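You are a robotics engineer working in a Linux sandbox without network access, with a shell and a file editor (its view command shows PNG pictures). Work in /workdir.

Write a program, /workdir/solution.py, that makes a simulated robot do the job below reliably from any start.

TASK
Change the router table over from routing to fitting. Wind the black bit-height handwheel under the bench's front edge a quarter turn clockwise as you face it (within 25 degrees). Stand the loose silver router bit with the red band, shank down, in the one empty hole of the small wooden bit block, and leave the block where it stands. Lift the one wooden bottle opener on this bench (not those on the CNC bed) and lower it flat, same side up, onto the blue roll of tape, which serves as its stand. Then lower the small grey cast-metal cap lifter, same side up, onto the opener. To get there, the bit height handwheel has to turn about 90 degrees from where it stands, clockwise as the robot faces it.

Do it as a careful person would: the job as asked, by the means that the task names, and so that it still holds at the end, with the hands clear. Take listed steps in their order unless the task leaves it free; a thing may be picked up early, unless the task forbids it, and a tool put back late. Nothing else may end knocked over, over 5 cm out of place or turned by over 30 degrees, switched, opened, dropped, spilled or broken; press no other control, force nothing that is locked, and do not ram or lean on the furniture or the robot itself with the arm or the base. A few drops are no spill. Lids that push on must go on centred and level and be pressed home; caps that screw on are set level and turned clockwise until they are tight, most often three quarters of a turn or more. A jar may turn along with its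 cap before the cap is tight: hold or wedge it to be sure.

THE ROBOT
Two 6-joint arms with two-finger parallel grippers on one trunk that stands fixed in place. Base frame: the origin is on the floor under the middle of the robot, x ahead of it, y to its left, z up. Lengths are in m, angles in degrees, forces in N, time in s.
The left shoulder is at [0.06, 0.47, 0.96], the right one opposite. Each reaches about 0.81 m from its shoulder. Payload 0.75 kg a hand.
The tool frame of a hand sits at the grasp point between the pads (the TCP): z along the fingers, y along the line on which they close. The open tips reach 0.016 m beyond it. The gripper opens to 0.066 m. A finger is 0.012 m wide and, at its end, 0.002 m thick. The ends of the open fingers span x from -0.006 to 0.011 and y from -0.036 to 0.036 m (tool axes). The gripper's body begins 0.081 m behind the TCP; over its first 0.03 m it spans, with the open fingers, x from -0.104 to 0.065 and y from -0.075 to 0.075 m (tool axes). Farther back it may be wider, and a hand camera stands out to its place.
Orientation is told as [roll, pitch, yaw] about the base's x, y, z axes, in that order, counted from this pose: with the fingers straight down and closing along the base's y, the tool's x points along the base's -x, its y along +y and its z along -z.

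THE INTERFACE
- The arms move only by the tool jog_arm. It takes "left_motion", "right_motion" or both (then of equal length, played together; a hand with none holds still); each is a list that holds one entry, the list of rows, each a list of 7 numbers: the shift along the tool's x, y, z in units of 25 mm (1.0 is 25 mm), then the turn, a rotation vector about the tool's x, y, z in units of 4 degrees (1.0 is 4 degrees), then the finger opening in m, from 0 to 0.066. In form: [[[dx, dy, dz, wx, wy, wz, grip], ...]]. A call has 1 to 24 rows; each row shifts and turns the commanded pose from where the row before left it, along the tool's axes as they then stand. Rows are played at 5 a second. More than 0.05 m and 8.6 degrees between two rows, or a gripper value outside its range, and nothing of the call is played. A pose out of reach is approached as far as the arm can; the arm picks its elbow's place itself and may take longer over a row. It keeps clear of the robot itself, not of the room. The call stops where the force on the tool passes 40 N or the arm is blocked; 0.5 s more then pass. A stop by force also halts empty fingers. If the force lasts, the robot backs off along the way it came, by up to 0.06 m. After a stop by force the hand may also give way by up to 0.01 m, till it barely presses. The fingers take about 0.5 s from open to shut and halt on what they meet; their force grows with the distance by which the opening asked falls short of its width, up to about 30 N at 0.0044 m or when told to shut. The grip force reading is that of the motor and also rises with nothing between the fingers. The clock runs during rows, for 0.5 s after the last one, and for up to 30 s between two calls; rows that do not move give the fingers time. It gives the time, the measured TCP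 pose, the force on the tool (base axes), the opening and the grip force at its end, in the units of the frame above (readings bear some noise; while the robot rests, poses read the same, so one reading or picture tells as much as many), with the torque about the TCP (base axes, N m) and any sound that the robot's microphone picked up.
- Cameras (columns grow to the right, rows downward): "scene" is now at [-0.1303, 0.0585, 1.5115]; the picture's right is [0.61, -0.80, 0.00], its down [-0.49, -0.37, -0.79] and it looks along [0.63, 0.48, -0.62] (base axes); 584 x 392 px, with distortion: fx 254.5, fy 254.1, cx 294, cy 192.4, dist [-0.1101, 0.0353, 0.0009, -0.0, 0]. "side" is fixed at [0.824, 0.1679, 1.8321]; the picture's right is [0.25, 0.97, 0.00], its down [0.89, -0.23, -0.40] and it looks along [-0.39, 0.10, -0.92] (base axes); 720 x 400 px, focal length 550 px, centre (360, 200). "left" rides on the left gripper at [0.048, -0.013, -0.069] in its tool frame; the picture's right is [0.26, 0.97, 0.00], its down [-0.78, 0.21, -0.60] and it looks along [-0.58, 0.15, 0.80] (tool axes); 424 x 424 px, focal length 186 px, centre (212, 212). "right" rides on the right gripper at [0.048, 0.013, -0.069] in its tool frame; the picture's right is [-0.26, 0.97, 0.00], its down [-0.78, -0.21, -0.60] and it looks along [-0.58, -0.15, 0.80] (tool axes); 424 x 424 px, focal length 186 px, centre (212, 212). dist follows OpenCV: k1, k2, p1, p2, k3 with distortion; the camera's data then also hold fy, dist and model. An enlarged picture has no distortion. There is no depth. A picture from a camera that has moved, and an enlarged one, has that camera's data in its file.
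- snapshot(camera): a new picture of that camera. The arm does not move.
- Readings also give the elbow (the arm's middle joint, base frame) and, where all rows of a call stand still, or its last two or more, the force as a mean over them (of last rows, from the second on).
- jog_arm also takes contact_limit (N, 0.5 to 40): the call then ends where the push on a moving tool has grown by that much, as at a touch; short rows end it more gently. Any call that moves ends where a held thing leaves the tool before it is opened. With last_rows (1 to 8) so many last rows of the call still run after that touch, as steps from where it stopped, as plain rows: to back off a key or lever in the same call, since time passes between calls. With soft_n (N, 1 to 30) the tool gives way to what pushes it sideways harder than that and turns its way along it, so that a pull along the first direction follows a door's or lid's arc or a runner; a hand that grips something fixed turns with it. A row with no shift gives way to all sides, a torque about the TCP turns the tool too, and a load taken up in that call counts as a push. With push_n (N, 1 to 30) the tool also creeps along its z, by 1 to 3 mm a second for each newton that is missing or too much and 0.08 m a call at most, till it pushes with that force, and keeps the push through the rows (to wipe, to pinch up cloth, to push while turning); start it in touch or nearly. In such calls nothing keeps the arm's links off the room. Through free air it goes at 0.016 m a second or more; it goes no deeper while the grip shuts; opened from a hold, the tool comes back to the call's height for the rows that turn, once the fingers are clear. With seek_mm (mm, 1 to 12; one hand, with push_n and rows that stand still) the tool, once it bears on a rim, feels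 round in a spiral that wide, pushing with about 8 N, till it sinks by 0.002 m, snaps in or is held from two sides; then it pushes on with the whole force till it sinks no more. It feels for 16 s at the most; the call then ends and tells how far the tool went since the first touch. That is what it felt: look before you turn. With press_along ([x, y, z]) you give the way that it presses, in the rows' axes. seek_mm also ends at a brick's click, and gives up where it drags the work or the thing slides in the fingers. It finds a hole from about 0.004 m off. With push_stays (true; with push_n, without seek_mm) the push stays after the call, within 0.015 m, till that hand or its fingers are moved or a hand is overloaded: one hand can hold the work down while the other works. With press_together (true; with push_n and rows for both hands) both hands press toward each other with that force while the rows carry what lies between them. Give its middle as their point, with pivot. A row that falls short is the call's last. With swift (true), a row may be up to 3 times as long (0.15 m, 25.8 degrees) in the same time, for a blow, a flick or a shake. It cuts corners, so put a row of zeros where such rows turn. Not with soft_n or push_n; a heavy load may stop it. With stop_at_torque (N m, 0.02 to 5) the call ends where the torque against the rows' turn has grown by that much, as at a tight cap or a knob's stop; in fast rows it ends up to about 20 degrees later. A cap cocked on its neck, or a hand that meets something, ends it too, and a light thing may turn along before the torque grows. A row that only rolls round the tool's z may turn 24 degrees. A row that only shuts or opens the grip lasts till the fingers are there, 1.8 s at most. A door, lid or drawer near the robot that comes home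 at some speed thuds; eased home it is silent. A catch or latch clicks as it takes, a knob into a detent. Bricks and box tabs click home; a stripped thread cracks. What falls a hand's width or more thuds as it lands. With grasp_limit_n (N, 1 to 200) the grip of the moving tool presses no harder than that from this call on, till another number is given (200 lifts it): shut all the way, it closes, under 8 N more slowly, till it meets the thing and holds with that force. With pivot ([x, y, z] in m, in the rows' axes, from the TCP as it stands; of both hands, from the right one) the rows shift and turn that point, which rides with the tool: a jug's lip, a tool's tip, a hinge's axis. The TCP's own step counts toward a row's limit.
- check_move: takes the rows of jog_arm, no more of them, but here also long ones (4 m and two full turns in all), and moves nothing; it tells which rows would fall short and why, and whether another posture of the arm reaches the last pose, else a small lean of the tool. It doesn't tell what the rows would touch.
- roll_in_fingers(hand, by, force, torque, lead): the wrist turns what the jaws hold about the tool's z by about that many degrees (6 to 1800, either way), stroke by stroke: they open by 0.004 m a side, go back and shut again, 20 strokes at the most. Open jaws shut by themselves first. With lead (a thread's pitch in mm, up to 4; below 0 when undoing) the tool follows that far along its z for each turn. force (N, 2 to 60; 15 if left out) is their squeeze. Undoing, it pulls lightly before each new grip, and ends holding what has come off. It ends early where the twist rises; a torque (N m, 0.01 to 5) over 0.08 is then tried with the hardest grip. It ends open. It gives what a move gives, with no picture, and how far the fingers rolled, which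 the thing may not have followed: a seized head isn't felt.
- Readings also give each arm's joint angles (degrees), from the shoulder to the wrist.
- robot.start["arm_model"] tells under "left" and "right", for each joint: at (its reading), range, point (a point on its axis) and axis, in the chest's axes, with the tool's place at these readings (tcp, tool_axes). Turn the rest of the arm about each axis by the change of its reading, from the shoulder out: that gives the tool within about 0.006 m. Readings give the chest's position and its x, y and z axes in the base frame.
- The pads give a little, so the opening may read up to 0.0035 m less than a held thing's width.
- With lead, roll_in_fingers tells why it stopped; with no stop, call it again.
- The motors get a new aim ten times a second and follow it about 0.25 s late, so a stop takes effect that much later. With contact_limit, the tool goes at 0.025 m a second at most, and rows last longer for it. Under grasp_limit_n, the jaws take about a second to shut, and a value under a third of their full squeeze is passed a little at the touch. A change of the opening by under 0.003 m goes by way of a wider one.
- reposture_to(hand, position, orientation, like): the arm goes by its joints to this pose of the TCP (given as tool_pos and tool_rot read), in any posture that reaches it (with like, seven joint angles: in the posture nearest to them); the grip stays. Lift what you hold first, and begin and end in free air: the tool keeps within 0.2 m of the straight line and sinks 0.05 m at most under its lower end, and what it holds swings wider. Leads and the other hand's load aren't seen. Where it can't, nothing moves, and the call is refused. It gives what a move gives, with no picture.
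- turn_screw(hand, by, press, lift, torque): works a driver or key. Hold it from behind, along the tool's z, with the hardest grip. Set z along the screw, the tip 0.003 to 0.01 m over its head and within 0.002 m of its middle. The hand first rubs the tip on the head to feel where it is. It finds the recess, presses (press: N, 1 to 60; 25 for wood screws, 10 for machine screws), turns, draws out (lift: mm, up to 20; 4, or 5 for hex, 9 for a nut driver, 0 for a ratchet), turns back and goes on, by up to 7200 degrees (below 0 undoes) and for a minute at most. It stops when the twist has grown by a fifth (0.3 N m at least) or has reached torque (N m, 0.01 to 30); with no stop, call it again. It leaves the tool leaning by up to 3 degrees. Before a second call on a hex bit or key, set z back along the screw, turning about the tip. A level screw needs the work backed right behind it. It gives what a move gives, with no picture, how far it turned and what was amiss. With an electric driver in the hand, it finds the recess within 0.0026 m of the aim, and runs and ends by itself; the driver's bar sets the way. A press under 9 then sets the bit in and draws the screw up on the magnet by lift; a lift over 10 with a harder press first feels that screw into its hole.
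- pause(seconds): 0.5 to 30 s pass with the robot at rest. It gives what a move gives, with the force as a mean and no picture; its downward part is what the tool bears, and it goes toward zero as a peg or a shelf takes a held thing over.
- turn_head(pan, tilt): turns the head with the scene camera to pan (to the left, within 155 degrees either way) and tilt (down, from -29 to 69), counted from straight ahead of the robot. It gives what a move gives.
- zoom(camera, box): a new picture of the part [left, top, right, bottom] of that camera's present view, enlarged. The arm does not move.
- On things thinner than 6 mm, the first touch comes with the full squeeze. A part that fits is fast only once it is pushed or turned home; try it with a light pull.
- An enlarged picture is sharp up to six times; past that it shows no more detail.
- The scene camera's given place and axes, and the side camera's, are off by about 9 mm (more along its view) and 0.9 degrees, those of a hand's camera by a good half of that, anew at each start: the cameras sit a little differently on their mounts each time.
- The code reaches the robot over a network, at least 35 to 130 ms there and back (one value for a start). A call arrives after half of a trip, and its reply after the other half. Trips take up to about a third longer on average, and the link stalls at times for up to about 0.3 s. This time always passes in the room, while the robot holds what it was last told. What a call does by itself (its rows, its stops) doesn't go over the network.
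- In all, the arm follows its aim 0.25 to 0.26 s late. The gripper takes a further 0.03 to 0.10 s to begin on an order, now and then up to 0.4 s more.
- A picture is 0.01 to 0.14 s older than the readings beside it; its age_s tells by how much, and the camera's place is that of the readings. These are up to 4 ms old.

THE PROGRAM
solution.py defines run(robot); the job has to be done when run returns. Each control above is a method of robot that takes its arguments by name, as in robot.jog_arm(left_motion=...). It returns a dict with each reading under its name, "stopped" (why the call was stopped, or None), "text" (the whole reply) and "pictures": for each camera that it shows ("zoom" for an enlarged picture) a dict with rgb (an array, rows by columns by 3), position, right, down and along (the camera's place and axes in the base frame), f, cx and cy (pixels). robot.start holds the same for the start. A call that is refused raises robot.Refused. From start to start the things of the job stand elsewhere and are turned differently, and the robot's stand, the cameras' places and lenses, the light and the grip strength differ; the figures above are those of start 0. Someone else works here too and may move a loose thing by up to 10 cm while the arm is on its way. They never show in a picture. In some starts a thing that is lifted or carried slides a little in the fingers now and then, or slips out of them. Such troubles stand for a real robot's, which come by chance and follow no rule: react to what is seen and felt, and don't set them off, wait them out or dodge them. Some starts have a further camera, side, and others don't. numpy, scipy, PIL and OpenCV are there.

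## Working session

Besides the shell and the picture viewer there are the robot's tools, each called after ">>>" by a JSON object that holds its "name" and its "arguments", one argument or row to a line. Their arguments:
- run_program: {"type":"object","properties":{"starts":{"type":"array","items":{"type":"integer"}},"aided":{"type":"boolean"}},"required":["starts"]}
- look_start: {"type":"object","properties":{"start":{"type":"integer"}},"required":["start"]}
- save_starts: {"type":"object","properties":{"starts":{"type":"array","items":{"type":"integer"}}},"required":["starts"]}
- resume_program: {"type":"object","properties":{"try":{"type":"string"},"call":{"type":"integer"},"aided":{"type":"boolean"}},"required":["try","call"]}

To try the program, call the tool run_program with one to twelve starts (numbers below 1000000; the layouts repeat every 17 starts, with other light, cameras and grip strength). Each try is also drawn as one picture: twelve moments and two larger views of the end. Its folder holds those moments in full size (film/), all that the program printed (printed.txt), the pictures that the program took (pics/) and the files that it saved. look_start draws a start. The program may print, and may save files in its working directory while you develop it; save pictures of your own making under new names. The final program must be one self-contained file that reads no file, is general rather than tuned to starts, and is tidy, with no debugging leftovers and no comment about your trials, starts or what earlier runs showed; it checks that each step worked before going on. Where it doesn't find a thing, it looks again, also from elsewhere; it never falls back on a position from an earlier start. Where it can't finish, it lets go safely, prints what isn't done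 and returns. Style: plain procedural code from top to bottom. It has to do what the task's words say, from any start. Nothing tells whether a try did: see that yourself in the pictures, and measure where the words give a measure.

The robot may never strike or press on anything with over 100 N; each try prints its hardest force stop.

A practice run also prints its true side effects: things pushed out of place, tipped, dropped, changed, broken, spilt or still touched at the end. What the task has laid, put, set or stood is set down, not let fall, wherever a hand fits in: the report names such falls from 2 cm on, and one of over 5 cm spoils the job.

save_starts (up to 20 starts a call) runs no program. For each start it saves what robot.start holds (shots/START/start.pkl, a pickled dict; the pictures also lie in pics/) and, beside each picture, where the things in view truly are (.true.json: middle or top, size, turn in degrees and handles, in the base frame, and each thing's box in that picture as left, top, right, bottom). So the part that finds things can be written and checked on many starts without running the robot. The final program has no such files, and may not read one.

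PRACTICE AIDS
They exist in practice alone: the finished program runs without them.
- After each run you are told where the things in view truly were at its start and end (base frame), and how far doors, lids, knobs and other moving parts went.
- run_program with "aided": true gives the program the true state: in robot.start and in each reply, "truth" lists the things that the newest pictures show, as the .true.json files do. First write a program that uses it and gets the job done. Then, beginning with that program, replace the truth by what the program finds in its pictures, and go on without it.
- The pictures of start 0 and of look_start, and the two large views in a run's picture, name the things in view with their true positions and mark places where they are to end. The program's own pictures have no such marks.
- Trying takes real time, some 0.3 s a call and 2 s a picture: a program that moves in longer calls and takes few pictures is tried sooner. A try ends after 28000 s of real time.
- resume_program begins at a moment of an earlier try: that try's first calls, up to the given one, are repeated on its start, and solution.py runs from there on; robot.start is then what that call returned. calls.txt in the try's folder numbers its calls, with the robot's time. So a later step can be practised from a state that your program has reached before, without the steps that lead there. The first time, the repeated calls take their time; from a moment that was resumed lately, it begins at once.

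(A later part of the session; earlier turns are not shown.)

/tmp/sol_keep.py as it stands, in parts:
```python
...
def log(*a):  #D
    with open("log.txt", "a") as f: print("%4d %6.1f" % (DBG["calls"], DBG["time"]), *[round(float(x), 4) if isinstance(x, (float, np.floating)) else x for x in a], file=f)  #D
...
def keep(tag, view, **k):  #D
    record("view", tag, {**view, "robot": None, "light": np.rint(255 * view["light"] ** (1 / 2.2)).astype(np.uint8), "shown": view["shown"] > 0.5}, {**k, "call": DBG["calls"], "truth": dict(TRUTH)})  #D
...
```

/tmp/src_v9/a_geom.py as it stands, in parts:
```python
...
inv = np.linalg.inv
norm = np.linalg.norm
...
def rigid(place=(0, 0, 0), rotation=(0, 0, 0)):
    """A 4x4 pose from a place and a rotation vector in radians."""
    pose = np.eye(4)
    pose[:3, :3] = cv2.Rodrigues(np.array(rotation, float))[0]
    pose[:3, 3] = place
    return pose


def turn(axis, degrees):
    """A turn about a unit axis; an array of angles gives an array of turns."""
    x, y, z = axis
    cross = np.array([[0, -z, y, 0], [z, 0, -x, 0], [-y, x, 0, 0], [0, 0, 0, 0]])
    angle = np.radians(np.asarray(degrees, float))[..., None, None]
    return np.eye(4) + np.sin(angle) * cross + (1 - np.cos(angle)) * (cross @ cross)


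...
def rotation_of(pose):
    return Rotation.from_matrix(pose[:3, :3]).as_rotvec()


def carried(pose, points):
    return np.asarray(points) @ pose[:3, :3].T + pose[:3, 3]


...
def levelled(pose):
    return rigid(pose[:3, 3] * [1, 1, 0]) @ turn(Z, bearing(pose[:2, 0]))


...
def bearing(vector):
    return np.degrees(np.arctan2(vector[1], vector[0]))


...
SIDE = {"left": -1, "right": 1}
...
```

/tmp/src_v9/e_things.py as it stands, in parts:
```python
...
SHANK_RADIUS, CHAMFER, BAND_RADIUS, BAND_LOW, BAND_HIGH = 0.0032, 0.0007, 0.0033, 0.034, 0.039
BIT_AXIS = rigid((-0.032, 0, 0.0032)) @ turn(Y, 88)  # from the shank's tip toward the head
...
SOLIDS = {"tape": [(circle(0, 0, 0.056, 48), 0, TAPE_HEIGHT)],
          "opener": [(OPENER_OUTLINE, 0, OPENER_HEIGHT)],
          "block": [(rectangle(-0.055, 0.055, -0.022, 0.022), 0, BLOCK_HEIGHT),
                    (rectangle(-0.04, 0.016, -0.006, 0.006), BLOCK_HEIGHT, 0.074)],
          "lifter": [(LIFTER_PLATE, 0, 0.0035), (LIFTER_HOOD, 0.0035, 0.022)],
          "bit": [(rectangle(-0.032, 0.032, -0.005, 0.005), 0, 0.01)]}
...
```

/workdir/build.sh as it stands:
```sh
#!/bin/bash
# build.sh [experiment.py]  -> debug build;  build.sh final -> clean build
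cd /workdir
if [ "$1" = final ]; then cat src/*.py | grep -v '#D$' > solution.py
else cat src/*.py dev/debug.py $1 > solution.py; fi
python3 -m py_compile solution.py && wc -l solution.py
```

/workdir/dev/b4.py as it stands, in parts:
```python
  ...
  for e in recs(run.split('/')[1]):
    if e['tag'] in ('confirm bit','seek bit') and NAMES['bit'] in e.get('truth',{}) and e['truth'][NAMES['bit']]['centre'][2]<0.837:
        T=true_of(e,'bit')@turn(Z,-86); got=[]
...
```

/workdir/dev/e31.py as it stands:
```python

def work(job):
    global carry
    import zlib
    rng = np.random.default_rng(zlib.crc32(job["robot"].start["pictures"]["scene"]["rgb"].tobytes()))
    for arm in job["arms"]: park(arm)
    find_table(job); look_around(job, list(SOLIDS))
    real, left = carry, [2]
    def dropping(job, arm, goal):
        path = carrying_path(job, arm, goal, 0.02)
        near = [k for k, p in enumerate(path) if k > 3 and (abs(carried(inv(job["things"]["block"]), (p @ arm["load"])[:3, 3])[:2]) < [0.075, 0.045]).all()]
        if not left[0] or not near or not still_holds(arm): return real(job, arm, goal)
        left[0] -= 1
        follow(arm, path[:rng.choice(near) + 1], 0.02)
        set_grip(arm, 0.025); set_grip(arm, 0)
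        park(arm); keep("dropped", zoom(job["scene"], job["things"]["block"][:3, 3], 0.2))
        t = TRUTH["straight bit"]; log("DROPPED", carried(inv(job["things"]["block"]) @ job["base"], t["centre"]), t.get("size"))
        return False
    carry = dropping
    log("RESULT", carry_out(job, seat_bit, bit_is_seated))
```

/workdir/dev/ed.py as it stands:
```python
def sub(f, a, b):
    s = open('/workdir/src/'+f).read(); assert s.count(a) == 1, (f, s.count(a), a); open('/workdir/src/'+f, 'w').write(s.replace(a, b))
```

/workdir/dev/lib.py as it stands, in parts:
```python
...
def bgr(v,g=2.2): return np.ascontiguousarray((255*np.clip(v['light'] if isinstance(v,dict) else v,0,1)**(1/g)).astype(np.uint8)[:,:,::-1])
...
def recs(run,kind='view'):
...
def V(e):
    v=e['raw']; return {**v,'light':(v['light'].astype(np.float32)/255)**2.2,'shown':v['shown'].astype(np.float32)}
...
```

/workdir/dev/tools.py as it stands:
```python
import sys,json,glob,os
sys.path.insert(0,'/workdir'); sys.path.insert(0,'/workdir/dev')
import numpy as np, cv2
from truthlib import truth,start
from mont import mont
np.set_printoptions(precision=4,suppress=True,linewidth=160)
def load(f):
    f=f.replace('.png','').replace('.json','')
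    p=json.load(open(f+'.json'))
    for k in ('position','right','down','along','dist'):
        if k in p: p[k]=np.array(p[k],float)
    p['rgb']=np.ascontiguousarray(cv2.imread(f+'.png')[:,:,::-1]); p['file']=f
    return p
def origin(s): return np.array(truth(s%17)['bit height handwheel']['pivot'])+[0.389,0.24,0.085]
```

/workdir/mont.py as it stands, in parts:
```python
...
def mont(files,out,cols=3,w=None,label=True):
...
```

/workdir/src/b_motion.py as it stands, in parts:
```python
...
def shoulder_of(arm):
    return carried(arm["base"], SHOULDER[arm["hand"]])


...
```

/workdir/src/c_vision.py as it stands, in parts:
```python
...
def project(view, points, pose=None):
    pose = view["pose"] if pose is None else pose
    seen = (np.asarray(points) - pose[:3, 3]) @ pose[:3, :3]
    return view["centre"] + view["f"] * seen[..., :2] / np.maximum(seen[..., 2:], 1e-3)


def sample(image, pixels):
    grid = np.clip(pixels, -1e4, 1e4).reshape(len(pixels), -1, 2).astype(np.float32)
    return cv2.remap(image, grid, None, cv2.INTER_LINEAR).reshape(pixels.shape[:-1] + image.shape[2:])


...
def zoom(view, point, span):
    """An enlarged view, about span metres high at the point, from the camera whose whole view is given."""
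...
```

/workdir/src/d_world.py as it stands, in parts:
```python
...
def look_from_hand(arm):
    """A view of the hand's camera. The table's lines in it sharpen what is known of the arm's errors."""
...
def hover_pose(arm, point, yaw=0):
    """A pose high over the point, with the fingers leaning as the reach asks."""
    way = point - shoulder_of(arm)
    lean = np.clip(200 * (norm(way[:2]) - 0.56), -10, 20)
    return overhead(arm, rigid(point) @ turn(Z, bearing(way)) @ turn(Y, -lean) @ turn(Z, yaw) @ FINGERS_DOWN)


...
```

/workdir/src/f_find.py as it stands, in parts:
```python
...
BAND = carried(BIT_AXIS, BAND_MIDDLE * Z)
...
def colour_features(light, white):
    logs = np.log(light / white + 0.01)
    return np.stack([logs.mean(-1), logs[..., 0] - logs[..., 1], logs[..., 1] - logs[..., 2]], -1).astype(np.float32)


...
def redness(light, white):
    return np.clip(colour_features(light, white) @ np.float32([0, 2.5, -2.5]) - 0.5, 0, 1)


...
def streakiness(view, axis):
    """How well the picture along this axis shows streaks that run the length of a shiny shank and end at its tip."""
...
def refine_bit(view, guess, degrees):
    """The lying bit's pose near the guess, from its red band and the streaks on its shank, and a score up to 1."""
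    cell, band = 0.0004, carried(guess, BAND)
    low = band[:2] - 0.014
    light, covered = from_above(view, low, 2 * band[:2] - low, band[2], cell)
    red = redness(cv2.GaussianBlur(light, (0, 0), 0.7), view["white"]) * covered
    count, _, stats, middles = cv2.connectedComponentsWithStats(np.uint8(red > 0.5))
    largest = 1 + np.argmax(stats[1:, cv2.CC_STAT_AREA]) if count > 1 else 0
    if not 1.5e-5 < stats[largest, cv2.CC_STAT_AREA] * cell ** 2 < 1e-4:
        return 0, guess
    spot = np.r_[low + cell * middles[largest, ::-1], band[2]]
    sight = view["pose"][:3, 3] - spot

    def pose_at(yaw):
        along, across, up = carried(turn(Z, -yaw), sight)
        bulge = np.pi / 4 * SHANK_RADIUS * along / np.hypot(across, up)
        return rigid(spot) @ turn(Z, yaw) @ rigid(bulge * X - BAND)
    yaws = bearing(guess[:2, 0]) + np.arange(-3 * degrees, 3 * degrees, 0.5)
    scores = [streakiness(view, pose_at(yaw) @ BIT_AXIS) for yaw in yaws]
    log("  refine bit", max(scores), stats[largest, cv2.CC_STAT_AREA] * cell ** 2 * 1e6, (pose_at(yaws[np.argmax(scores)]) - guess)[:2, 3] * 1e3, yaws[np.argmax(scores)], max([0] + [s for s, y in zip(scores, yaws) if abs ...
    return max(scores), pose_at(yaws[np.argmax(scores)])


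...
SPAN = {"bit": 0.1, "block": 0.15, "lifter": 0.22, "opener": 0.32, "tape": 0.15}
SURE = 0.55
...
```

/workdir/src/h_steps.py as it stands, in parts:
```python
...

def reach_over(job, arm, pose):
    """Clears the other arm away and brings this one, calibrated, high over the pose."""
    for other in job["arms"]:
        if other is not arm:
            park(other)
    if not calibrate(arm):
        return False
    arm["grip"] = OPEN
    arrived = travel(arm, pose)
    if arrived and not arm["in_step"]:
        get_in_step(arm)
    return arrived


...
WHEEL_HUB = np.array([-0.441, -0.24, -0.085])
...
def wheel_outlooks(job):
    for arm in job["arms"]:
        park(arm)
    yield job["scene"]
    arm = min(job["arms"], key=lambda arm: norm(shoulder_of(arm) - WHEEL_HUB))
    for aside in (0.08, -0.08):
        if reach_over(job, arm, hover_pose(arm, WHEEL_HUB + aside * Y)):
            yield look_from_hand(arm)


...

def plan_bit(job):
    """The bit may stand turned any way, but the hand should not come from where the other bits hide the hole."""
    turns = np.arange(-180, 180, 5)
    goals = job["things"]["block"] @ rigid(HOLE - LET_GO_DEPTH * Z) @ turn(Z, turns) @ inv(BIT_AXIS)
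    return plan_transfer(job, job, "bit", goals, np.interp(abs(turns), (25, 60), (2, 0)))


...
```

```bash
cd /workdir; ./build.sh; grep -H "DROPPED\|RESULT" runs/043*/log.txt | cut -c6-150; cat > dev/k1.py <<'E'
from lib import *
ims=[]
for e in recs(sys.argv[1]):
    if e['tag']=='dropped':
        im=bgr(V(e)); h,w=im.shape[:2]; im=cv2.resize(im[h//6:-h//6,(w-h)//2+h//6:(w+h)//2-h//6],(300,300)); cv2.putText(im,'%s %d'%(e['run'],e['call']),(5,15),0,.5,(0,0,255)); ims.append(im)
mont(ims,'v/a.png',6,260)
E
OMP_NUM_THREADS=1 python3 dev/k1.py '043*'
```

```text
1818 solution.py
043_start10/log.txt:  54   79.4 DROPPED [ 0.1137 -0.0996  0.004 ] [0.01, 0.01, 0.064]
043_start10/log.txt:  82  120.3 DROPPED [ 0.0538 -0.0218  0.033 ] [0.01, 0.01, 0.064]
043_start10/log.txt: 170  226.7 RESULT True
043_start14/log.txt:  98  153.2 DROPPED [0.0291 0.0891 0.004 ] [0.01, 0.01, 0.064]
043_start14/log.txt: 250  396.2 DROPPED [ 0.0675 -0.0485  0.004 ] [0.01, 0.01, 0.064]
043_start14/log.txt: 315  472.9 RESULT True
043_start16/log.txt:  57   81.2 DROPPED [-0.0097 -0.0053  0.034 ] [0.01, 0.01, 0.064]
043_start16/log.txt: 912 1480.9 RESULT False
043_start2/log.txt:  56   84.8 DROPPED [ 0.0573 -0.1093  0.004 ] [0.01, 0.01, 0.064]
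043_start2/log.txt:  86  129.6 DROPPED [0.0411 0.0436 0.004 ] [0.01, 0.01, 0.064]
043_start2/log.txt: 980 1181.4 RESULT True
043_start3/log.txt:  56   78.2 DROPPED [ 0.0862 -0.0503  0.004 ] [0.01, 0.01, 0.064]
043_start3/log.txt: 120  169.9 DROPPED [0.0486 0.009  0.034 ] [0.01, 0.01, 0.064]
043_start3/log.txt: 205  268.9 RESULT True
043_start5/log.txt:  58   77.5 DROPPED [ 0.095  -0.0428  0.004 ] [0.01, 0.01, 0.064]
043_start5/log.txt: 116  164.4 DROPPED [0.0494 0.0016 0.062 ] [0.01, 0.01, 0.064]
043_start5/log.txt: 776 1013.1 RESULT False
043_start6/log.txt:  99  147.4 DROPPED [ 0.0426 -0.0439  0.026 ] [0.01, 0.01, 0.064]
043_start6/log.txt: 186  178.3 RESULT False
043_start7/log.txt:  99  153.7 DROPPED [ 0.0295 -0.0916  0.004 ] [0.01, 0.01, 0.064]
043_start7/log.txt: 160  234.8 DROPPED [ 0.0529 -0.0254  0.005 ] [0.01, 0.01, 0.064]
043_start7/log.txt: 246  349.5 RESULT True
```

View /workdir/v/a.png

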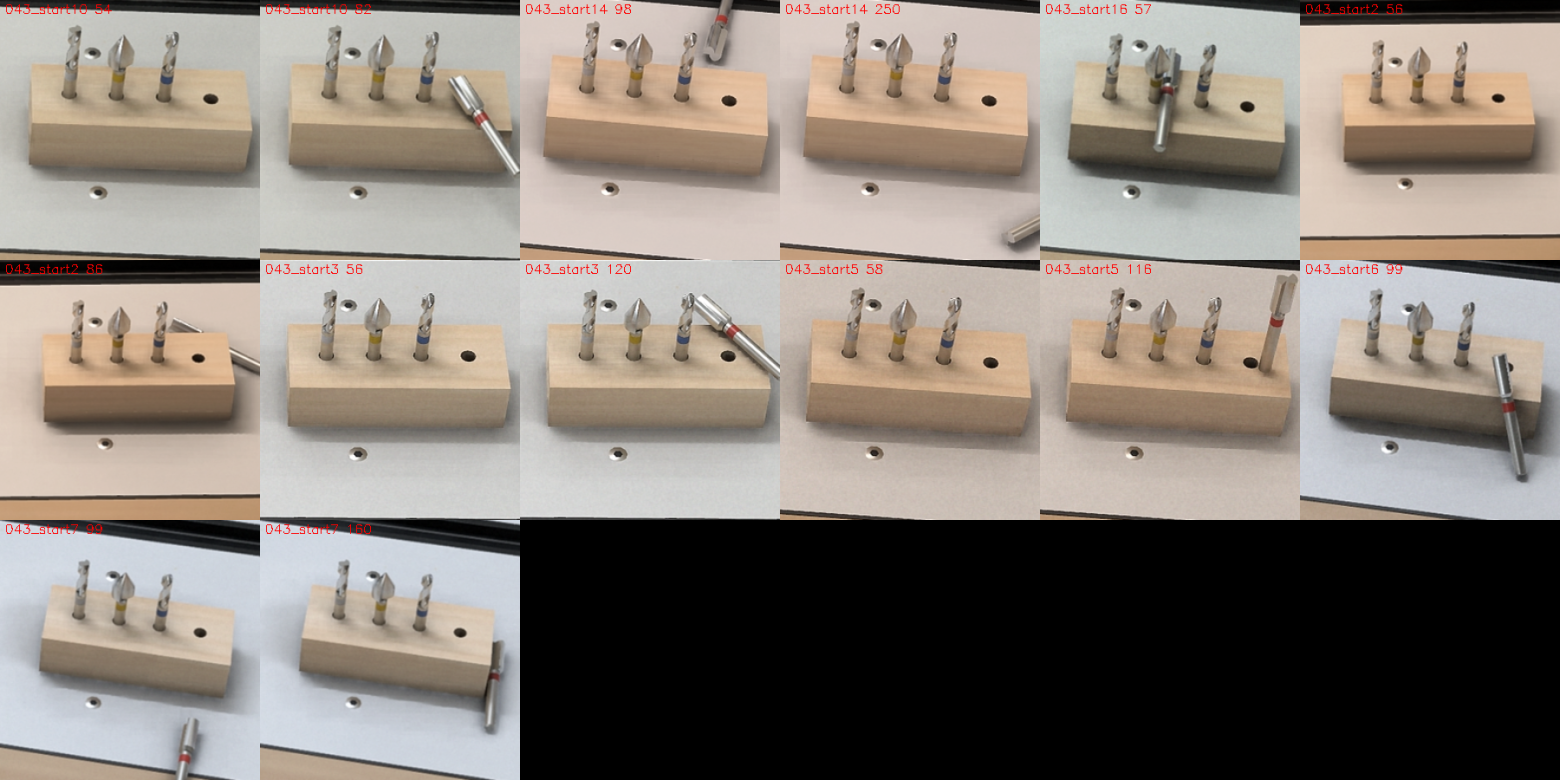

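```bash
cd /workdir; F='match \(tape\|opener\|block\|lifter\)\|white\|legs\|  move\|  look'; python3 dev/dig.py '043*' | cut -d'|' -f1 | cut -c1-250; echo; awk '$1>=99 && $1<=125' runs/043_start6/log.txt | grep -v "$F" | sed 's/things {.*\(.bit.:\)/\1/' | cut -c1-140 | head -14; echo; awk '$1>=86 && $1<=190' runs/043_start2/log.txt | grep -v "$F" | sed 's/things {.*\(.bit.:\)/\1/' | cut -c1-140 | head -40; echo;  awk '$1>=98 && $1<=200' runs/043_start14/log.txt | grep -v "$F" | sed 's/things {.*\(.bit.:\)/\1/' | cut -c1-140 | head -24
```

```text
043_start2 bi~ g bi! g bi~ bi~ bi~ bi~ bi~ bi~ bi~ bi~ bi~ bi~ bi~ bi~ bi~ bi~ bi~ g bi~ g bi~ g bi! g 
043_start3 bi~ g bi~ g bi! g tilt3/w8 bi~ g tilt7/w8 bi! g 
043_start5 bi~ g bi~ g bi! g bi~ bi~ g bi~ g bi~ g bi~ g bi~ g bi~ g bi~ g bi~ g bi~ g bi~ g bi~ g bi~ g bi~ g bi~ g bi~ g bi~ g bi~ g bi~ g bi~ g bi~ g bi~ g bi~ g bi~ g bi~ g bi~ bi~ g bi~ g bi~ g bi~ g bi~ bi~ g bi~ bi~ g bi~ bi~ g bi~ bi~ g bi~ b
043_start6 bi~ g bi! g bi~ 
043_start7 bi~ g bi! g bi~ g bi! g bi~ g bi! g 
043_start10 bi~ g bi! g bi~ g bi! g tilt4/w8 
043_start14 bi~ g bi! g bi~ bi~ g bi! g bi! g 
043_start16 bi~ g bi~ bi~ g bi~ bi~ g bi~ g bi~ g bi~ g bi~ g bi~ g bi~ g bi~ g bi~ g bi~ g bi~ g bi~ g bi~ g bi~ g bi~ g bi~ g bi~ g bi~ g bi~ g bi~ g bi~ g bi~ g bi~ g bi~ bi~ g bi~ g bi~ g bi~ g bi~ g bi~ g bi~ g bi~ g bi~ g bi~ g bi~ g bi~ g bi~ 

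  99  147.4 DROPPED [ 0.0426 -0.0439  0.026 ] [0.01, 0.01, 0.064]
 106  147.4   peak 0.7499 [-0.2655 -0.06  ]
 106  147.4   peak 0.2527 [-0.4705  0.265 ]
 106  147.4   peak 0.1608 [0.0185 0.794 ]
 107  147.4   refine bit 0.6105 54.88 [-1.1753 -1.4788] 9.5 0.5941
 107  147.4   refine bit 0.8721 49.92 [-14.2615  -0.683 ] 11.5 0.6296
 107  147.4   refine bit 0.8853 50.72 [-4.3707 -1.43  ] 11.5 0.6234
 107  147.4   refine bit 0.8934 45.6 [ 5.4243 -2.0875] 11.5 0.5914
 109  147.4 'bit': (-0.2939, -0.0596, 0.0299, 12)} missing []
 110  147.4   band 0.0 -0.01
 115  147.4   refine bit 0.8806 47.84 [ 0.0065 -0.0729] 11.5 0
 115  147.4 'bit': (-0.2939, -0.0597, 0.0299, 12)} missing []
 115  147.4 PLAN bit carry 0.3132 right (180, 0, 0, 0) [-0.261 -0.23   0.   ] -30 [1. 1. 1.]
 121  167.5   refine bit 0.0191 19.36 [ 6.395  -2.6754] 19.0 0

  86  129.6 DROPPED [0.0411 0.0436 0.004 ] [0.01, 0.01, 0.064]
  93  129.6 'bit': (-0.3708, -0.0871, 0.0, -44)} missing ['bit']
  94  129.6   band 0.0 -0.01
 110  141.0   mounting left 0.7949 [ 0.007  -0.0032 -0.0081 -0.0021 -0.004   0.0019]
 110  141.0   mounting left 0.7949 [ 0.007  -0.0032 -0.0081 -0.0021 -0.004   0.0019]
 110  141.0 mount left 0.7949
 119  155.0   peak 0.2859 [-0.2405  0.264 ]
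 119  155.0   peak 0.2369 [-0.2235  0.198 ]
 120  155.0   refine bit 0.7832 52.96 [2.9319 9.5876] -112.5 0.6531
 121  155.0 'bit': (-0.2375, 0.2736, 0.025, -112)} missing []
 121  155.0 PLAN bit carry 0.2843 left (0, 0, 20, 0) [-0.339  0.07   0.   ] 180 [0.97 0.99 0.82]
 126  166.4   match bit 0.32 1.0 [-2.512   5.0884 -3.5677] [-0.0304 -0.0053 -0.0504]
 142  184.5   peak 0.414 [-0.2315  0.21  ]
 142  184.5   peak 0.3188 [-0.2425  0.256 ]
 142  184.5   peak 0.3033 [-0.2375  0.236 ]
 143  184.5   refine bit 0.8754 41.92 [ 5.3688 -2.5776] 130.5 0.407
 143  184.5   refine bit 0.6633 40.16 [ 3.244  -2.0649] 124.5 0.5693
 144  184.5   refine bit 0.6917 30.72 [1.0164 7.0152] -65.0 0.6233
 144  184.5   refine bit 0.6928 32.0 [-0.718  7.905] -65.5 0.5931
 144  184.5   refine bit 0.8492 92.0 [ 5.2054 12.1944] -110.0 0.6466
 144  184.5 'bit': (-0.2317, 0.2403, 0.025, 130)} missing []
 162  204.4   peak 0.4596 [-0.2325  0.213 ]
 162  204.4   peak 0.2935 [-0.2385  0.236 ]
 162  204.4   peak 0.2528 [-0.2435  0.257 ]
 163  204.4   refine bit 0.786 32.96 [ 4.115  -2.3315] 127.0 0.5774
 163  204.4   refine bit 0.6859 32.8 [-1.5957  5.7746] -60.5 0.6737
 163  204.4   refine bit 0.6893 36.96 [0.1657 9.511 ] -67.0 0.5452
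 164  204.4   refine bit 0.6723 39.36 [1.5968 9.4557] -66.5 0.5889
 164  204.4 'bit': (-0.2341, 0.2446, 0.025, 127)} missing []
 164  204.4 PLAN bit carry 0.0964 left (0, 30, -15, 0) [-0.365  0.04   0.   ] 165 [0.75 0.66 0.89]
 170  221.3   match bit 0.19 1.0 [-4.5669  1.336  -1.2758] [ 0.051   0.0295 -0.4675]
 186  238.6   peak 0.4274 [-0.2315  0.211 ]
 186  238.6   peak 0.3512 [-0.2375  0.234 ]
 186  238.6   peak 0.3296 [-0.2425  0.257 ]
 187  238.6   refine bit 0.846 42.56 [ 4.6259 -2.2469] 129.0 0.4441
 187  238.6   refine bit 0.6485 38.56 [ 2.499  -1.2048] 123.0 0.604
 187  238.6   refine bit 0.8983 86.88 [ 5.7448 11.6602] -112.5 0.73
 187  238.6   refine bit 0.7077 32.96 [-0.4543  6.5624] -64.0 0.6001
 187  238.6   refine bit 0.9069 78.72 [ 5.3945 11.562 ] -112.0 0.7205
 188  238.6   refine bit 0.6828 35.2 [0.8026 8.5612] -66.0 0.5628

  98  153.2 DROPPED [0.0291 0.0891 0.004 ] [0.01, 0.01, 0.064]
 105  153.2   peak 0.8027 [-0.1715 -0.056 ]
 106  153.2   refine bit 0.5448 37.92 [ 5.7836 -0.1303] 162.0 0.3335
 106  153.2 'bit': (-0.3378, -0.0796, 0.0, -46)} missing ['bit']
 107  153.2   band 0.0 -0.01
 114  153.2   peak 0.8018 [-0.1715 -0.056 ]
 115  153.2   refine bit 0.5483 38.08 [ 5.7687 -0.1372] 162.0 0.3376
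 119  153.2   peak 0.7798 [-0.1715 -0.056 ]
 120  153.2   refine bit 0.5413 38.08 [ 5.7687 -0.1372] 162.0 0.3341
 124  168.8   peak 0.1656 [-0.1805  0.186 ]
 128  175.5   peak 0.2378 [-0.2295  0.227 ]
 129  175.5   refine bit 0.7186 90.72 [1.1194 5.7951] -48.4334 0.4638
 129  175.5   refine bit 0.7152 88.8 [0.4466 6.0418] -47.8009 0.4635
 129  175.5   refine bit 0.7186 89.28 [0.923  5.7966] -48.3781 0.4677
 129  175.5 'bit': (-0.2341, 0.2348, 0.0225, -48)} missing []
 129  175.5 PLAN bit carry -0.1024 left (0, 0, 20, 0) [-0.339  0.1    0.   ] -105 [1.   0.42 0.82]
 134  188.8   match bit 0.0 0.0 [0. 0. 0.] [0. 0. 0.]
 143  197.9   candidate 0.866 [-0.1025  0.2425] 0
 144  197.9   peak 0.8013 [-0.1715 -0.056 ]
 145  197.9   refine bit 0.5431 38.24 [ 5.7572 -0.1256] 162.0 0.3306
 149  197.9   peak 0.7821 [-0.1715 -0.056 ]
 150  197.9   refine bit 0.5466 38.08 [ 5.7687 -0.1372] 162.0 0.3343
 163  234.4   peak 0.1567 [-0.0915  0.354 ]
 167  241.3 things {'tape': (-0.1023, 0.2439, 0.0, 0), 'opener': (-0.3334, 0.3574, 0.0, -89), 'block': (-0.2555, -0.0201, 0.0, -90), 'lifter
```

```bash
cd /workdir; cat > dev/k2.py <<'E'
from lib import *
ims=[]
for e in recs('043_start2')+recs('043_start14')+recs('043_start6'):
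    if e['tag'] in('seek bit','confirm bit') and (e['run'][9:],e['call']) in [('2',120),('2',143),('2',144),('2',187),('14',106),('14',129),('6',121)] or e['tag']=='wide' and e['run'][9:]=='2' and e['call'] in (119,142):
        im=bgr(V(e)); im=cv2.resize(im,(300,300)); cv2.putText(im,'%s %d'%(e['run'],e['call']),(5,15),0,.5,(0,0,255)); ims.append(im)
mont(ims,'v/a.png',5,300)
E
OMP_NUM_THREADS=1 python3 dev/k2.py; for f in runs/03[79]*/log.txt runs/04[12]*/log.txt; do grep -B12 -m1 "refine bit" $f | grep "peak.*\[-0.30" | awk '{print $4}' | tail -1; done | sort -n | tr '\n' ' '; echo; grep -h "refine bit" runs/03[79]*/log.txt runs/04[12]*/log.txt | awk '{print $5}' | sort -n | head -30 | tr '\n' ' '; F='white\|legs\|  move\|  look'; awk '$1>=121 && $1<=145' runs/043_start6/log.txt | grep -v "$F" | sed 's/things {.*\(.bit.:\)/\1/' | cut -c1-140 | head -24
```

```text
0.7057 0.7185 0.7202 0.7206 0.7286 0.7301 0.7452 0.7465 0.7469 0.7474 0.7477 0.7518 0.7539 0.7557 0.7558 0.7578 0.7618 0.762 0.7629 0.7638 0.7644 0.765 0.7654 0.7668 0.7673 0.7676 0.7699 0.7715 0.772 0.7793 0.7799 0.7807 0.7813 0.7822 0.7823 0.7825 0.7828 0.7855 0.7865 0.7866 0.7866 0.787 0.79 0.7909 0.7925 0.7944 0.7981 0.8021 
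-0.0616 -0.0485 -0.0359 0.008 0.2379 0.2702 0.3297 0.3568 0.4029 0.4184 0.4314 0.511 0.5203 0.5289 0.5461 0.5535 0.5657 0.5749 0.5856 0.5859 0.5937 0.5971 0.6157 0.6183 0.6189 0.6208 0.6232 0.6244 0.6245 0.6248  121  167.5   refine bit 0.0191 19.36 [ 6.395  -2.6754] 19.0 0
 121  167.5   match bit 0.22 0.0 [-4.0243 -1.2805 -0.8952] [ 0.0339 -0.1119  0.5941]
 122  167.5   match tape 0.97 1.0 [0.0015 0.0015 0.    ] [ 0.     0.    -0.122]
 123  167.5   match opener 0.94 1.0 [ 0.0074 -0.0075  0.    ] [ 0.      0.     -0.0023]
 124  167.5   match block 0.85 1.0 [ 0.0202 -0.0004  0.    ] [0.    0.    0.019]
 125  167.5   match lifter 0.91 1.0 [0.0051 0.0037 0.    ] [ 0.      0.     -0.0056]
 129  178.3   peak 0.7409 [-0.2645 -0.061 ]
 129  178.3   peak 0.2568 [-0.4705  0.265 ]
 130  178.3   refine bit 0.6381 53.6 [6.4275 1.0472] -168.0 0.6018
 131  178.3 'bit': (-0.2581, -0.06, 0.0, -168)} missing []
 132  178.3   match tape 0.97 1.0 [-0.0008  0.0008  0.    ] [ 0.      0.     -0.1223]
 133  178.3   match opener 0.95 1.0 [-0.0107  0.003   0.    ] [0.     0.     0.0107]
 134  178.3   match block 0.91 1.0 [-0.0189 -0.0023  0.    ] [0.     0.     0.0003]
 135  178.3   match lifter 0.91 1.0 [-0.0068  0.0024  0.    ] [0.     0.     0.0164]
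 136  178.3   refine bit 0.6549 52.48 [ 0.0919 -0.1633] -168.0 0
 136  178.3 'bit': (-0.258, -0.0601, 0.0, -168)} missing []
 137  178.3   match tape 0.96 1.0 [0.0002 0.0027 0.    ] [0.     0.     0.3567]
 138  178.3   match opener 0.95 1.0 [ 0.0036 -0.0118  0.    ] [ 0.      0.     -0.0008]
 139  178.3   match block 0.92 1.0 [ 0.0014 -0.0028  0.    ] [ 0.      0.     -0.0053]
 140  178.3   match lifter 0.91 1.0 [ 0.004  -0.0054  0.    ] [ 0.      0.     -0.0049]
 141  178.3   refine bit 0.6467 53.6 [ 0.0473 -0.0438] -168.0 0
 141  178.3 'bit': (-0.2579, -0.0602, 0.0, -168)} missing []
 142  178.3   band 0.0 -0.01
 143  178.3   match tape 0.97 1.0 [ 0.0038 -0.0047  0.    ] [0.     0.     0.2361]
```

View /workdir/v/a.png

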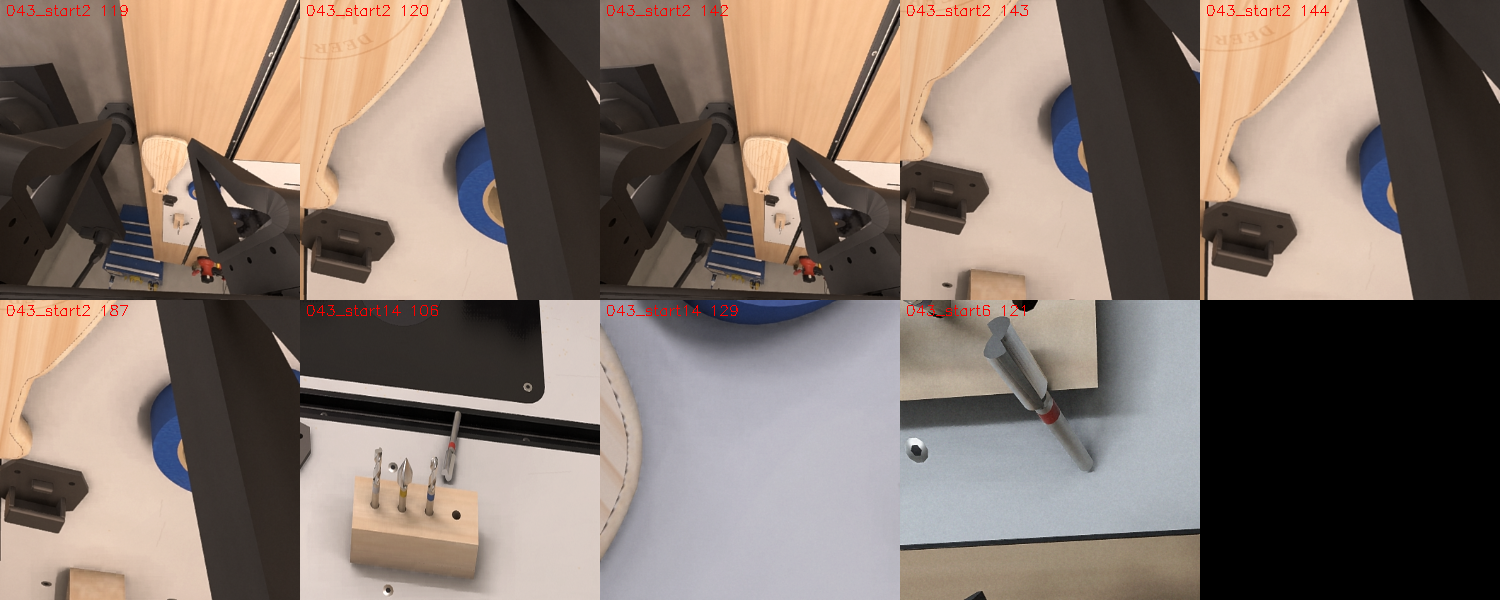

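```bash
cd /workdir; cp -r src /tmp/src_v10; cd dev; python3 - <<'E'
from ed import sub
sub('f_find.py','''    return np.clip(colour_features(light, white) @ np.float32([0, 2.5, -2.5]) - 0.5, 0, 1)''',
'''    return np.clip(np.maximum(colour_features(light, white), 0) @ np.float32([0, 2.5, -2.5]) - 0.5, 0, 1)''')
sub('f_find.py','''"""The lying bit's pose near the guess, from its red band and the streaks on its shank, and a score up to 1."""''',
'''"""A score and the bit's pose near the guess, from its red band and the streaks on its shank."""''')
sub('f_find.py','''        along, across, up = carried(turn(Z, -yaw), sight)
        bulge = np.pi / 4 * SHANK_RADIUS * along / np.hypot(across, up)
        return rigid(spot) @ turn(Z, yaw) @ rigid(bulge * X - BAND)
    yaws = bearing(guess[:2, 0]) + np.arange(-3 * degrees, 3 * degrees, 0.5)
''','''        attitude = turn(Z, yaw) @ rigid(rotation=rotation_of(guess))
        along, across, up = carried(inv(attitude), sight)
        bulge = np.pi / 4 * SHANK_RADIUS * along / np.hypot(across, up)
        return rigid(spot) @ attitude @ rigid(bulge * X - BAND)
    yaws = np.arange(-3 * degrees, 3 * degrees, 0.5)
''')
sub('f_find.py','''    return max(scores), pose_at(yaws[np.argmax(scores)])
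''','''    return 0.1 + max(scores), pose_at(yaws[np.argmax(scores)])


def band_sight(view, bit):
    """Points at all heights on the view's line of sight to the bit's band."""
    band = carried(bit, BAND)
    sight = view["pose"][:3, 3] - band
    return band + np.outer(np.arange(0, 0.075, 0.0005) - band[2], sight / sight[2])


def crossed_sights(first, second, guess):
    """A score and the pose of the bit that looks like the guess in the first view and suits the second best."""
    spots = band_sight(first, guess)
    red = sample(cv2.GaussianBlur(redness(second["light"], second["white"]), (0, 0), 5), project(second, spots))
    normal = np.cross(guess[:3, 0], spots[-1] - spots[0])
    ways = (turn(normal / norm(normal), np.arange(360)) @ guess)[:, :3, 0]
    poses = [rigid(spots[red.argmax()]) @ turn(Z, bearing(way) * (way[2] < 0.98))
             @ turn(Y, -np.degrees(np.arcsin(way[2]))) @ rigid(-BAND) for way in ways]
    scores = [(streakiness(first, pose @ BIT_AXIS) + streakiness(second, pose @ BIT_AXIS)) / 2 for pose in poses]
    log("  crossed", red.max(), spots[red.argmax()], max(scores), ways[np.argmax(scores)], poses[np.argmax(scores)][:3, :3] @ [0, 0, 0.0043] + poses[np.argmax(scores)][:3, 3])  #D
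    return max(scores) * (red.max() > 0.2), poses[np.argmax(scores)]
''')
sub('h_steps.py','''def plan_bit(job):
    """The bit may stand turned any way, but the hand should not come from where the other bits hide the hole."""
''','''def survey_bit(job):
    """A bit that the head sees at the block may lie on it or lean on it; a second view from a hand tells how."""
    guess = job["things"]["bit"]
    spots = band_sight(job["scene"], guess)
    beside = abs(carried(inv(job["things"]["block"]), spots[spots[:, 2] > 0.012])[:, :2]) - SOLIDS["block"][0][0][2]
    if beside.max(1).min() > 0.015:
        return
    arm, first = nearest_arm(job, spots[0]), zoom(job["scene"], spots[0], SPAN["bit"])
    if reach_over(job, arm, hover_pose(arm, spots.mean(0), 120 * SIDE[arm["hand"]])):
        second = zoom(look_from_hand(arm), spots.mean(0), 0.15)
        keep("first", first, guess=guess); keep("second", second, base=job["base"])  #D
        score, pose = crossed_sights(first, second, guess)
        if score > SURE:
            job["things"]["bit"] = pose if carried(pose, BAND)[2] > 0.012 else levelled(pose)


def plan_bit(job):
    """The bit may stand turned any way, but the hand should not come from where the other bits hide the hole."""
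    survey_bit(job)
''')
sub('h_steps.py','''    arm = min(job["arms"], key=lambda arm: norm(shoulder_of(arm) - WHEEL_HUB))
''','''    arm = nearest_arm(job, WHEEL_HUB)
''')
sub('h_steps.py','''def reach_over(job''','''def nearest_arm(job, point):
    return min(job["arms"], key=lambda arm: norm(shoulder_of(arm) - point))


def reach_over(job''')
E
sed -i 's/^    log("RESULT", carry_out.*/    for _ in range(4):\n        seat_bit(job)\n        if bit_is_seated(job): log("RESULT", True); break\n    job["undone"] = []/' e31.py; cd ..; ./build.sh dev/e31.py
```

```text
1883 solution.py
```

>>> {"name": "run_program", "arguments": {
  "starts": [2,3,5,6,10,16],
  "aided": true
}}

```text
start 2: the program ran to its end; ended at 231 s after 159 calls; force stops 0; side effects: none; picture: runs/044_start2/film.png
truly, at the start (base frame, m): bit height handwheel middle [0.425, -0.31, 0.749], turned to -0.0 degrees (shut 0.0, open 360.0); straight bit middle [0.522, -0.008, 0.834], turned 90.0 degrees; fourth bit hole top [0.57, -0.126, 0.838], turned 0.0 degrees; rounded bottle opener middle [0.486, 0.281, 0.839], turned 85.0 degrees; masking tape middle [0.641, 0.19, 0.842], turned 3.0 degrees; cast cap lifter middle [0.517, 0.082, 0.841], turned 169.0 degrees; ball-nose bit middle [0.57, -0.102, 0.871], turned 0.0 degrees; v-groove bit middle [0.57, -0.078, 0.869], turned 0.0 degrees; end mill middle [0.57, -0.054, 0.871], turned 0.0 degrees; bit block middle [0.57, -0.09, 0.845], turned -90.0 degrees
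truly, at the end (base frame, m): bit height handwheel middle [0.425, -0.31, 0.749], turned to -0.0 degrees (shut 0.0, open 360.0); straight bit middle [0.569, -0.126, 0.87], turned -113.0 degrees; fourth bit hole top [0.569, -0.126, 0.838], turned 0.0 degrees; rounded bottle opener middle [0.486, 0.281, 0.839], turned 85.0 degrees; masking tape middle [0.641, 0.19, 0.842], turned 3.0 degrees; cast cap lifter middle [0.517, 0.082, 0.841], turned 169.0 degrees
truly, parts that move: bit height handwheel turns from 0 (shut) to 360 (open) degrees: -0 at the start, -0 to -0 on the way, -0 at the end; infeed featherboard knob turns from 0 (shut) to 180 (open) degrees: 0 at the start, 0 to 0 on the way, 0 at the end; router switch turns from 0 (shut) to 30 (open) degrees: -0 at the start, -0 to -0 on the way, -0 at the end; round-over bit turns from 0 (shut) to 360 (open) degrees: 0 at the start, 0 to 0 on the way, 0 at the end; infeed featherboard slides from 0 (shut) to 22 (open) mm: 0 at the start, 0 to 0 on the way, 0 at the end; outfeed featherboard knob turns from 0 (shut) to 180 (open) degrees: 0 at the start, 0 to 0 on the way, 0 at the end; router fence slides from 0 (shut) to 113 (open) mm: 0 at the start, 0 to 0 on the way, 0 at the end; outfeed featherboard slides from 0 (shut) to 22 (open) mm: 0 at the start, 0 to 0 on the way, 0 at the end
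The job is done.

start 3: the program ran to its end; ended at 240 s after 183 calls; force stops 0; side effects: none; picture: runs/044_start3/film.png
truly, at the start (base frame, m): bit height handwheel middle [0.325, -0.31, 0.749], turned to -0.0 degrees (shut 0.0, open 360.0); straight bit middle [0.422, -0.007, 0.834], turned 90.0 degrees; fourth bit hole top [0.47, -0.126, 0.838], turned 0.0 degrees; rounded bottle opener middle [0.4, 0.26, 0.839], turned -90.0 degrees; masking tape middle [0.56, 0.295, 0.842], turned 101.0 degrees; cast cap lifter middle [0.472, 0.062, 0.841], turned -110.0 degrees; v-groove bit middle [0.47, -0.078, 0.869], turned 0.0 degrees; ball-nose bit middle [0.47, -0.102, 0.871], turned 0.0 degrees; end mill middle [0.47, -0.054, 0.871], turned 0.0 degrees; bit block middle [0.47, -0.09, 0.845], turned -90.0 degrees; round-over bit middle [0.725, -0.07, 0.826], turned to 0.0 degrees (shut 0.0, open 360.0)
truly, at the end (base frame, m): bit height handwheel middle [0.325, -0.31, 0.749], turned to -0.0 degrees (shut 0.0, open 360.0); straight bit middle [0.471, -0.127, 0.87], turned -68.0 degrees; fourth bit hole top [0.47, -0.127, 0.838], turned 0.0 degrees; rounded bottle opener middle [0.4, 0.26, 0.839], turned -90.0 degrees; masking tape middle [0.56, 0.295, 0.842], turned 101.0 degrees; cast cap lifter middle [0.572, 0.065, 0.841], turned -122.0 degrees
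truly, parts that move: bit height handwheel turns from 0 (shut) to 360 (open) degrees: -0 at the start, -0 to -0 on the way, -0 at the end; round-over bit turns from 0 (shut) to 360 (open) degrees: 0 at the start, 0 to 0 on the way, 0 at the end; infeed featherboard knob turns from 0 (shut) to 180 (open) degrees: 0 at the start, 0 to 0 on the way, 0 at the end; infeed featherboard slides from 0 (shut) to 22 (open) mm: 0 at the start, 0 to 0 on the way, 0 at the end; router switch turns from 0 (shut) to 30 (open) degrees: -0 at the start, -0 to -0 on the way, -0 at the end; sander switch slides from 0 (shut) to 14 (open) mm: 0 at the start, 0 to 0 on the way, 0 at the end; router fence slides from 0 (shut) to 113 (open) mm: 0 at the start, 0 to 0 on the way, 0 at the end; outfeed featherboard knob turns from 0 (shut) to 180 (open) degrees: 0 at the start, 0 to 0 on the way, 0 at the end
The job is done.

start 5: the program ran to its end; ended at 176 s after 149 calls; force stops 0; side effects: none; picture: runs/044_start5/film.png
truly, at the start (base frame, m): bit height handwheel middle [0.325, -0.31, 0.749], turned to -0.0 degrees (shut 0.0, open 360.0); straight bit middle [0.422, -0.007, 0.834], turned 90.0 degrees; fourth bit hole top [0.47, -0.126, 0.838], turned 0.0 degrees; rounded bottle opener middle [0.381, 0.306, 0.839], turned -90.0 degrees; masking tape middle [0.558, 0.22, 0.842], turned 171.0 degrees; cast cap lifter middle [0.376, 0.059, 0.841], turned 176.0 degrees; end mill middle [0.47, -0.054, 0.871], turned 0.0 degrees; v-groove bit middle [0.47, -0.078, 0.869], turned 0.0 degrees; ball-nose bit middle [0.47, -0.102, 0.871], turned 0.0 degrees; bit block middle [0.47, -0.09, 0.845], turned -90.0 degrees
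truly, at the end (base frame, m): bit height handwheel middle [0.325, -0.31, 0.749], turned to -0.0 degrees (shut 0.0, open 360.0); straight bit middle [0.443, -0.111, 0.834], turned -179.0 degrees; fourth bit hole top [0.47, -0.126, 0.838], turned 0.0 degrees; rounded bottle opener middle [0.381, 0.306, 0.839], turned -90.0 degrees; masking tape middle [0.558, 0.22, 0.842], turned 171.0 degrees; cast cap lifter middle [0.376, 0.059, 0.841], turned 176.0 degrees
truly, parts that move: bit height handwheel turns from 0 (shut) to 360 (open) degrees: -0 at the start, -0 to -0 on the way, -0 at the end; infeed featherboard knob turns from 0 (shut) to 180 (open) degrees: 0 at the start, 0 to 0 on the way, 0 at the end; round-over bit turns from 0 (shut) to 360 (open) degrees: 0 at the start, 0 to 0 on the way, 0 at the end; infeed featherboard slides from 0 (shut) to 22 (open) mm: 0 at the start, 0 to 0 on the way, 0 at the end; router switch turns from 0 (shut) to 30 (open) degrees: -0 at the start, -0 to -0 on the way, -0 at the end; sander switch slides from 0 (shut) to 14 (open) mm: 0 at the start, 0 to 0 on the way, 0 at the end; router fence slides from 0 (shut) to 113 (open) mm: 0 at the start, 0 to 0 on the way, 0 at the end; outfeed featherboard knob turns from 0 (shut) to 180 (open) degrees: 0 at the start, 0 to 0 on the way, 0 at the end
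The job is done.

start 6: the program ran to its end; ended at 253 s after 186 calls; force stops 0; side effects: none; picture: runs/044_start6/film.png
truly, at the start (base frame, m): bit height handwheel middle [0.325, -0.21, 0.749], turned to -0.0 degrees (shut 0.0, open 360.0); straight bit middle [0.422, 0.093, 0.834], turned 90.0 degrees; fourth bit hole top [0.47, -0.026, 0.838], turned 0.0 degrees; rounded bottle opener middle [0.4, 0.36, 0.839], turned -90.0 degrees; masking tape middle [0.541, 0.295, 0.842], turned -90.0 degrees; cast cap lifter middle [0.541, 0.154, 0.841], turned 29.0 degrees; v-groove bit middle [0.47, 0.022, 0.869], turned 0.0 degrees; ball-nose bit middle [0.47, -0.002, 0.871], turned 0.0 degrees; end mill middle [0.47, 0.046, 0.871], turned 0.0 degrees; bit block middle [0.47, 0.01, 0.845], turned -90.0 degrees
truly, at the end (base frame, m): bit height handwheel middle [0.325, -0.21, 0.749], turned to -0.0 degrees (shut 0.0, open 360.0); straight bit middle [0.475, -0.02, 0.864], turned 112.0 degrees; fourth bit hole top [0.47, -0.026, 0.838], turned 0.0 degrees; rounded bottle opener middle [0.4, 0.36, 0.839], turned -90.0 degrees; masking tape middle [0.541, 0.295, 0.842], turned -90.0 degrees; cast cap lifter middle [0.541, 0.154, 0.841], turned 29.0 degrees
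truly, parts that move: bit height handwheel turns from 0 (shut) to 360 (open) degrees: -0 at the start, -0 to -0 on the way, -0 at the end; outfeed featherboard knob turns from 0 (shut) to 180 (open) degrees: 0 at the start, 0 to 0 on the way, 0 at the end; outfeed featherboard slides from 0 (shut) to 22 (open) mm: 0 at the start, 0 to 0 on the way, 0 at the end; round-over bit turns from 0 (shut) to 360 (open) degrees: 0 at the start, 0 to 0 on the way, 0 at the end; router fence slides from 0 (shut) to 113 (open) mm: 0 at the start, 0 to 0 on the way, 0 at the end; infeed featherboard knob turns from 0 (shut) to 180 (open) degrees: 0 at the start, 0 to 0 on the way, 0 at the end; guide bearing turns from 0 (shut) to 360 (open) degrees: 0 at the start, 0 to 0 on the way, 0 at the end; infeed featherboard slides from 0 (shut) to 22 (open) mm: 0 at the start, 0 to 0 on the way, 0 at the end
The job is done.

start 10: the program ran to its end; ended at 240 s after 164 calls; force stops 0; side effects: none; picture: runs/044_start10/film.png
truly, at the start (base frame, m): bit height handwheel middle [0.425, -0.31, 0.749], turned to -0.0 degrees (shut 0.0, open 360.0); straight bit middle [0.522, -0.007, 0.834], turned 90.0 degrees; fourth bit hole top [0.57, -0.126, 0.838], turned 0.0 degrees; rounded bottle opener middle [0.47, 0.268, 0.839], turned 93.0 degrees; masking tape middle [0.649, 0.288, 0.842], turned 53.0 degrees; cast cap lifter middle [0.614, 0.09, 0.841], turned -174.0 degrees; v-groove bit middle [0.57, -0.078, 0.869], turned 0.0 degrees; ball-nose bit middle [0.57, -0.102, 0.871], turned 0.0 degrees; end mill middle [0.57, -0.054, 0.871], turned 0.0 degrees; bit block middle [0.57, -0.09, 0.845], turned -90.0 degrees
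truly, at the end (base frame, m): bit height handwheel middle [0.425, -0.31, 0.749], turned to -0.0 degrees (shut 0.0, open 360.0); straight bit middle [0.57, -0.126, 0.87], turned 23.0 degrees; fourth bit hole top [0.57, -0.126, 0.838], turned 0.0 degrees; rounded bottle opener middle [0.47, 0.268, 0.839], turned 93.0 degrees; masking tape middle [0.649, 0.288, 0.842], turned 53.0 degrees; cast cap lifter middle [0.614, 0.09, 0.841], turned -174.0 degrees
truly, parts that move: bit height handwheel turns from 0 (shut) to 360 (open) degrees: -0 at the start, -0 to -0 on the way, -0 at the end; infeed featherboard knob turns from 0 (shut) to 180 (open) degrees: 0 at the start, 0 to 0 on the way, 0 at the end; round-over bit turns from 0 (shut) to 360 (open) degrees: 0 at the start, 0 to 0 on the way, 0 at the end; infeed featherboard slides from 0 (shut) to 22 (open) mm: 0 at the start, 0 to 0 on the way, 0 at the end; router switch turns from 0 (shut) to 30 (open) degrees: -0 at the start, -0 to -0 on the way, -0 at the end; sander switch slides from 0 (shut) to 14 (open) mm: 0 at the start, 0 to 0 on the way, 0 at the end; infeed fence knob turns from 0 (shut) to 180 (open) degrees: 0 at the start, 0 to 0 on the way, 0 at the end; outfeed featherboard knob turns from 0 (shut) to 180 (open) degrees: 0 at the start, 0 to 0 on the way, 0 at the end
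The job is done.

start 16: the program ran to its end; ended at 279 s after 188 calls; force stops 0; side effects: bit tipped; bit was pushed out of place; picture: runs/044_start16/film.png
truly, at the start (base frame, m): bit height handwheel middle [0.275, -0.26, 0.749], turned to -0.0 degrees (shut 0.0, open 360.0); straight bit middle [0.372, 0.043, 0.834], turned 90.0 degrees; fourth bit hole top [0.42, -0.076, 0.838], turned 0.0 degrees; rounded bottle opener middle [0.35, 0.31, 0.839], turned -90.0 degrees; masking tape middle [0.491, 0.245, 0.842], turned -90.0 degrees; cast cap lifter middle [0.375, 0.114, 0.841], turned 179.0 degrees; v-groove bit middle [0.42, -0.028, 0.869], turned 0.0 degrees; ball-nose bit middle [0.42, -0.052, 0.871], turned 0.0 degrees; end mill middle [0.42, -0.004, 0.871], turned 0.0 degrees; bit block middle [0.42, -0.04, 0.845], turned -90.0 degrees; round-over bit middle [0.675, -0.02, 0.826], turned to 0.0 degrees (shut 0.0, open 360.0); infeed featherboard knob middle [0.766, -0.17, 0.918], turned to 0.0 degrees (shut 0.0, open 180.0)
truly, at the end (base frame, m): bit height handwheel middle [0.275, -0.26, 0.749], turned to -0.0 degrees (shut 0.0, open 360.0); straight bit middle [0.419, -0.077, 0.87], turned 67.0 degrees; fourth bit hole top [0.418, -0.077, 0.838], turned -1.0 degrees; rounded bottle opener middle [0.35, 0.31, 0.839], turned -90.0 degrees; masking tape middle [0.491, 0.245, 0.842], turned -90.0 degrees; cast cap lifter middle [0.375, 0.114, 0.841], turned 179.0 degrees
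truly, parts that move: bit height handwheel turns from 0 (shut) to 360 (open) degrees: -0 at the start, -0 to -0 on the way, -0 at the end; round-over bit turns from 0 (shut) to 360 (open) degrees: 0 at the start, 0 to 0 on the way, 0 at the end; infeed featherboard knob turns from 0 (shut) to 180 (open) degrees: 0 at the start, 0 to 0 on the way, 0 at the end; sander switch slides from 0 (shut) to 14 (open) mm: 0 at the start, 0 to 0 on the way, 0 at the end; infeed featherboard slides from 0 (shut) to 22 (open) mm: 0 at the start, 0 to 0 on the way, 0 at the end; router switch turns from 0 (shut) to 30 (open) degrees: -0 at the start, -0 to -0 on the way, -0 at the end; router fence slides from 0 (shut) to 113 (open) mm: 0 at the start, 0 to 0 on the way, 0 at the end; outfeed featherboard knob turns from 0 (shut) to 180 (open) degrees: 0 at the start, 0 to 0 on the way, 0 at the end
The job is done.
```

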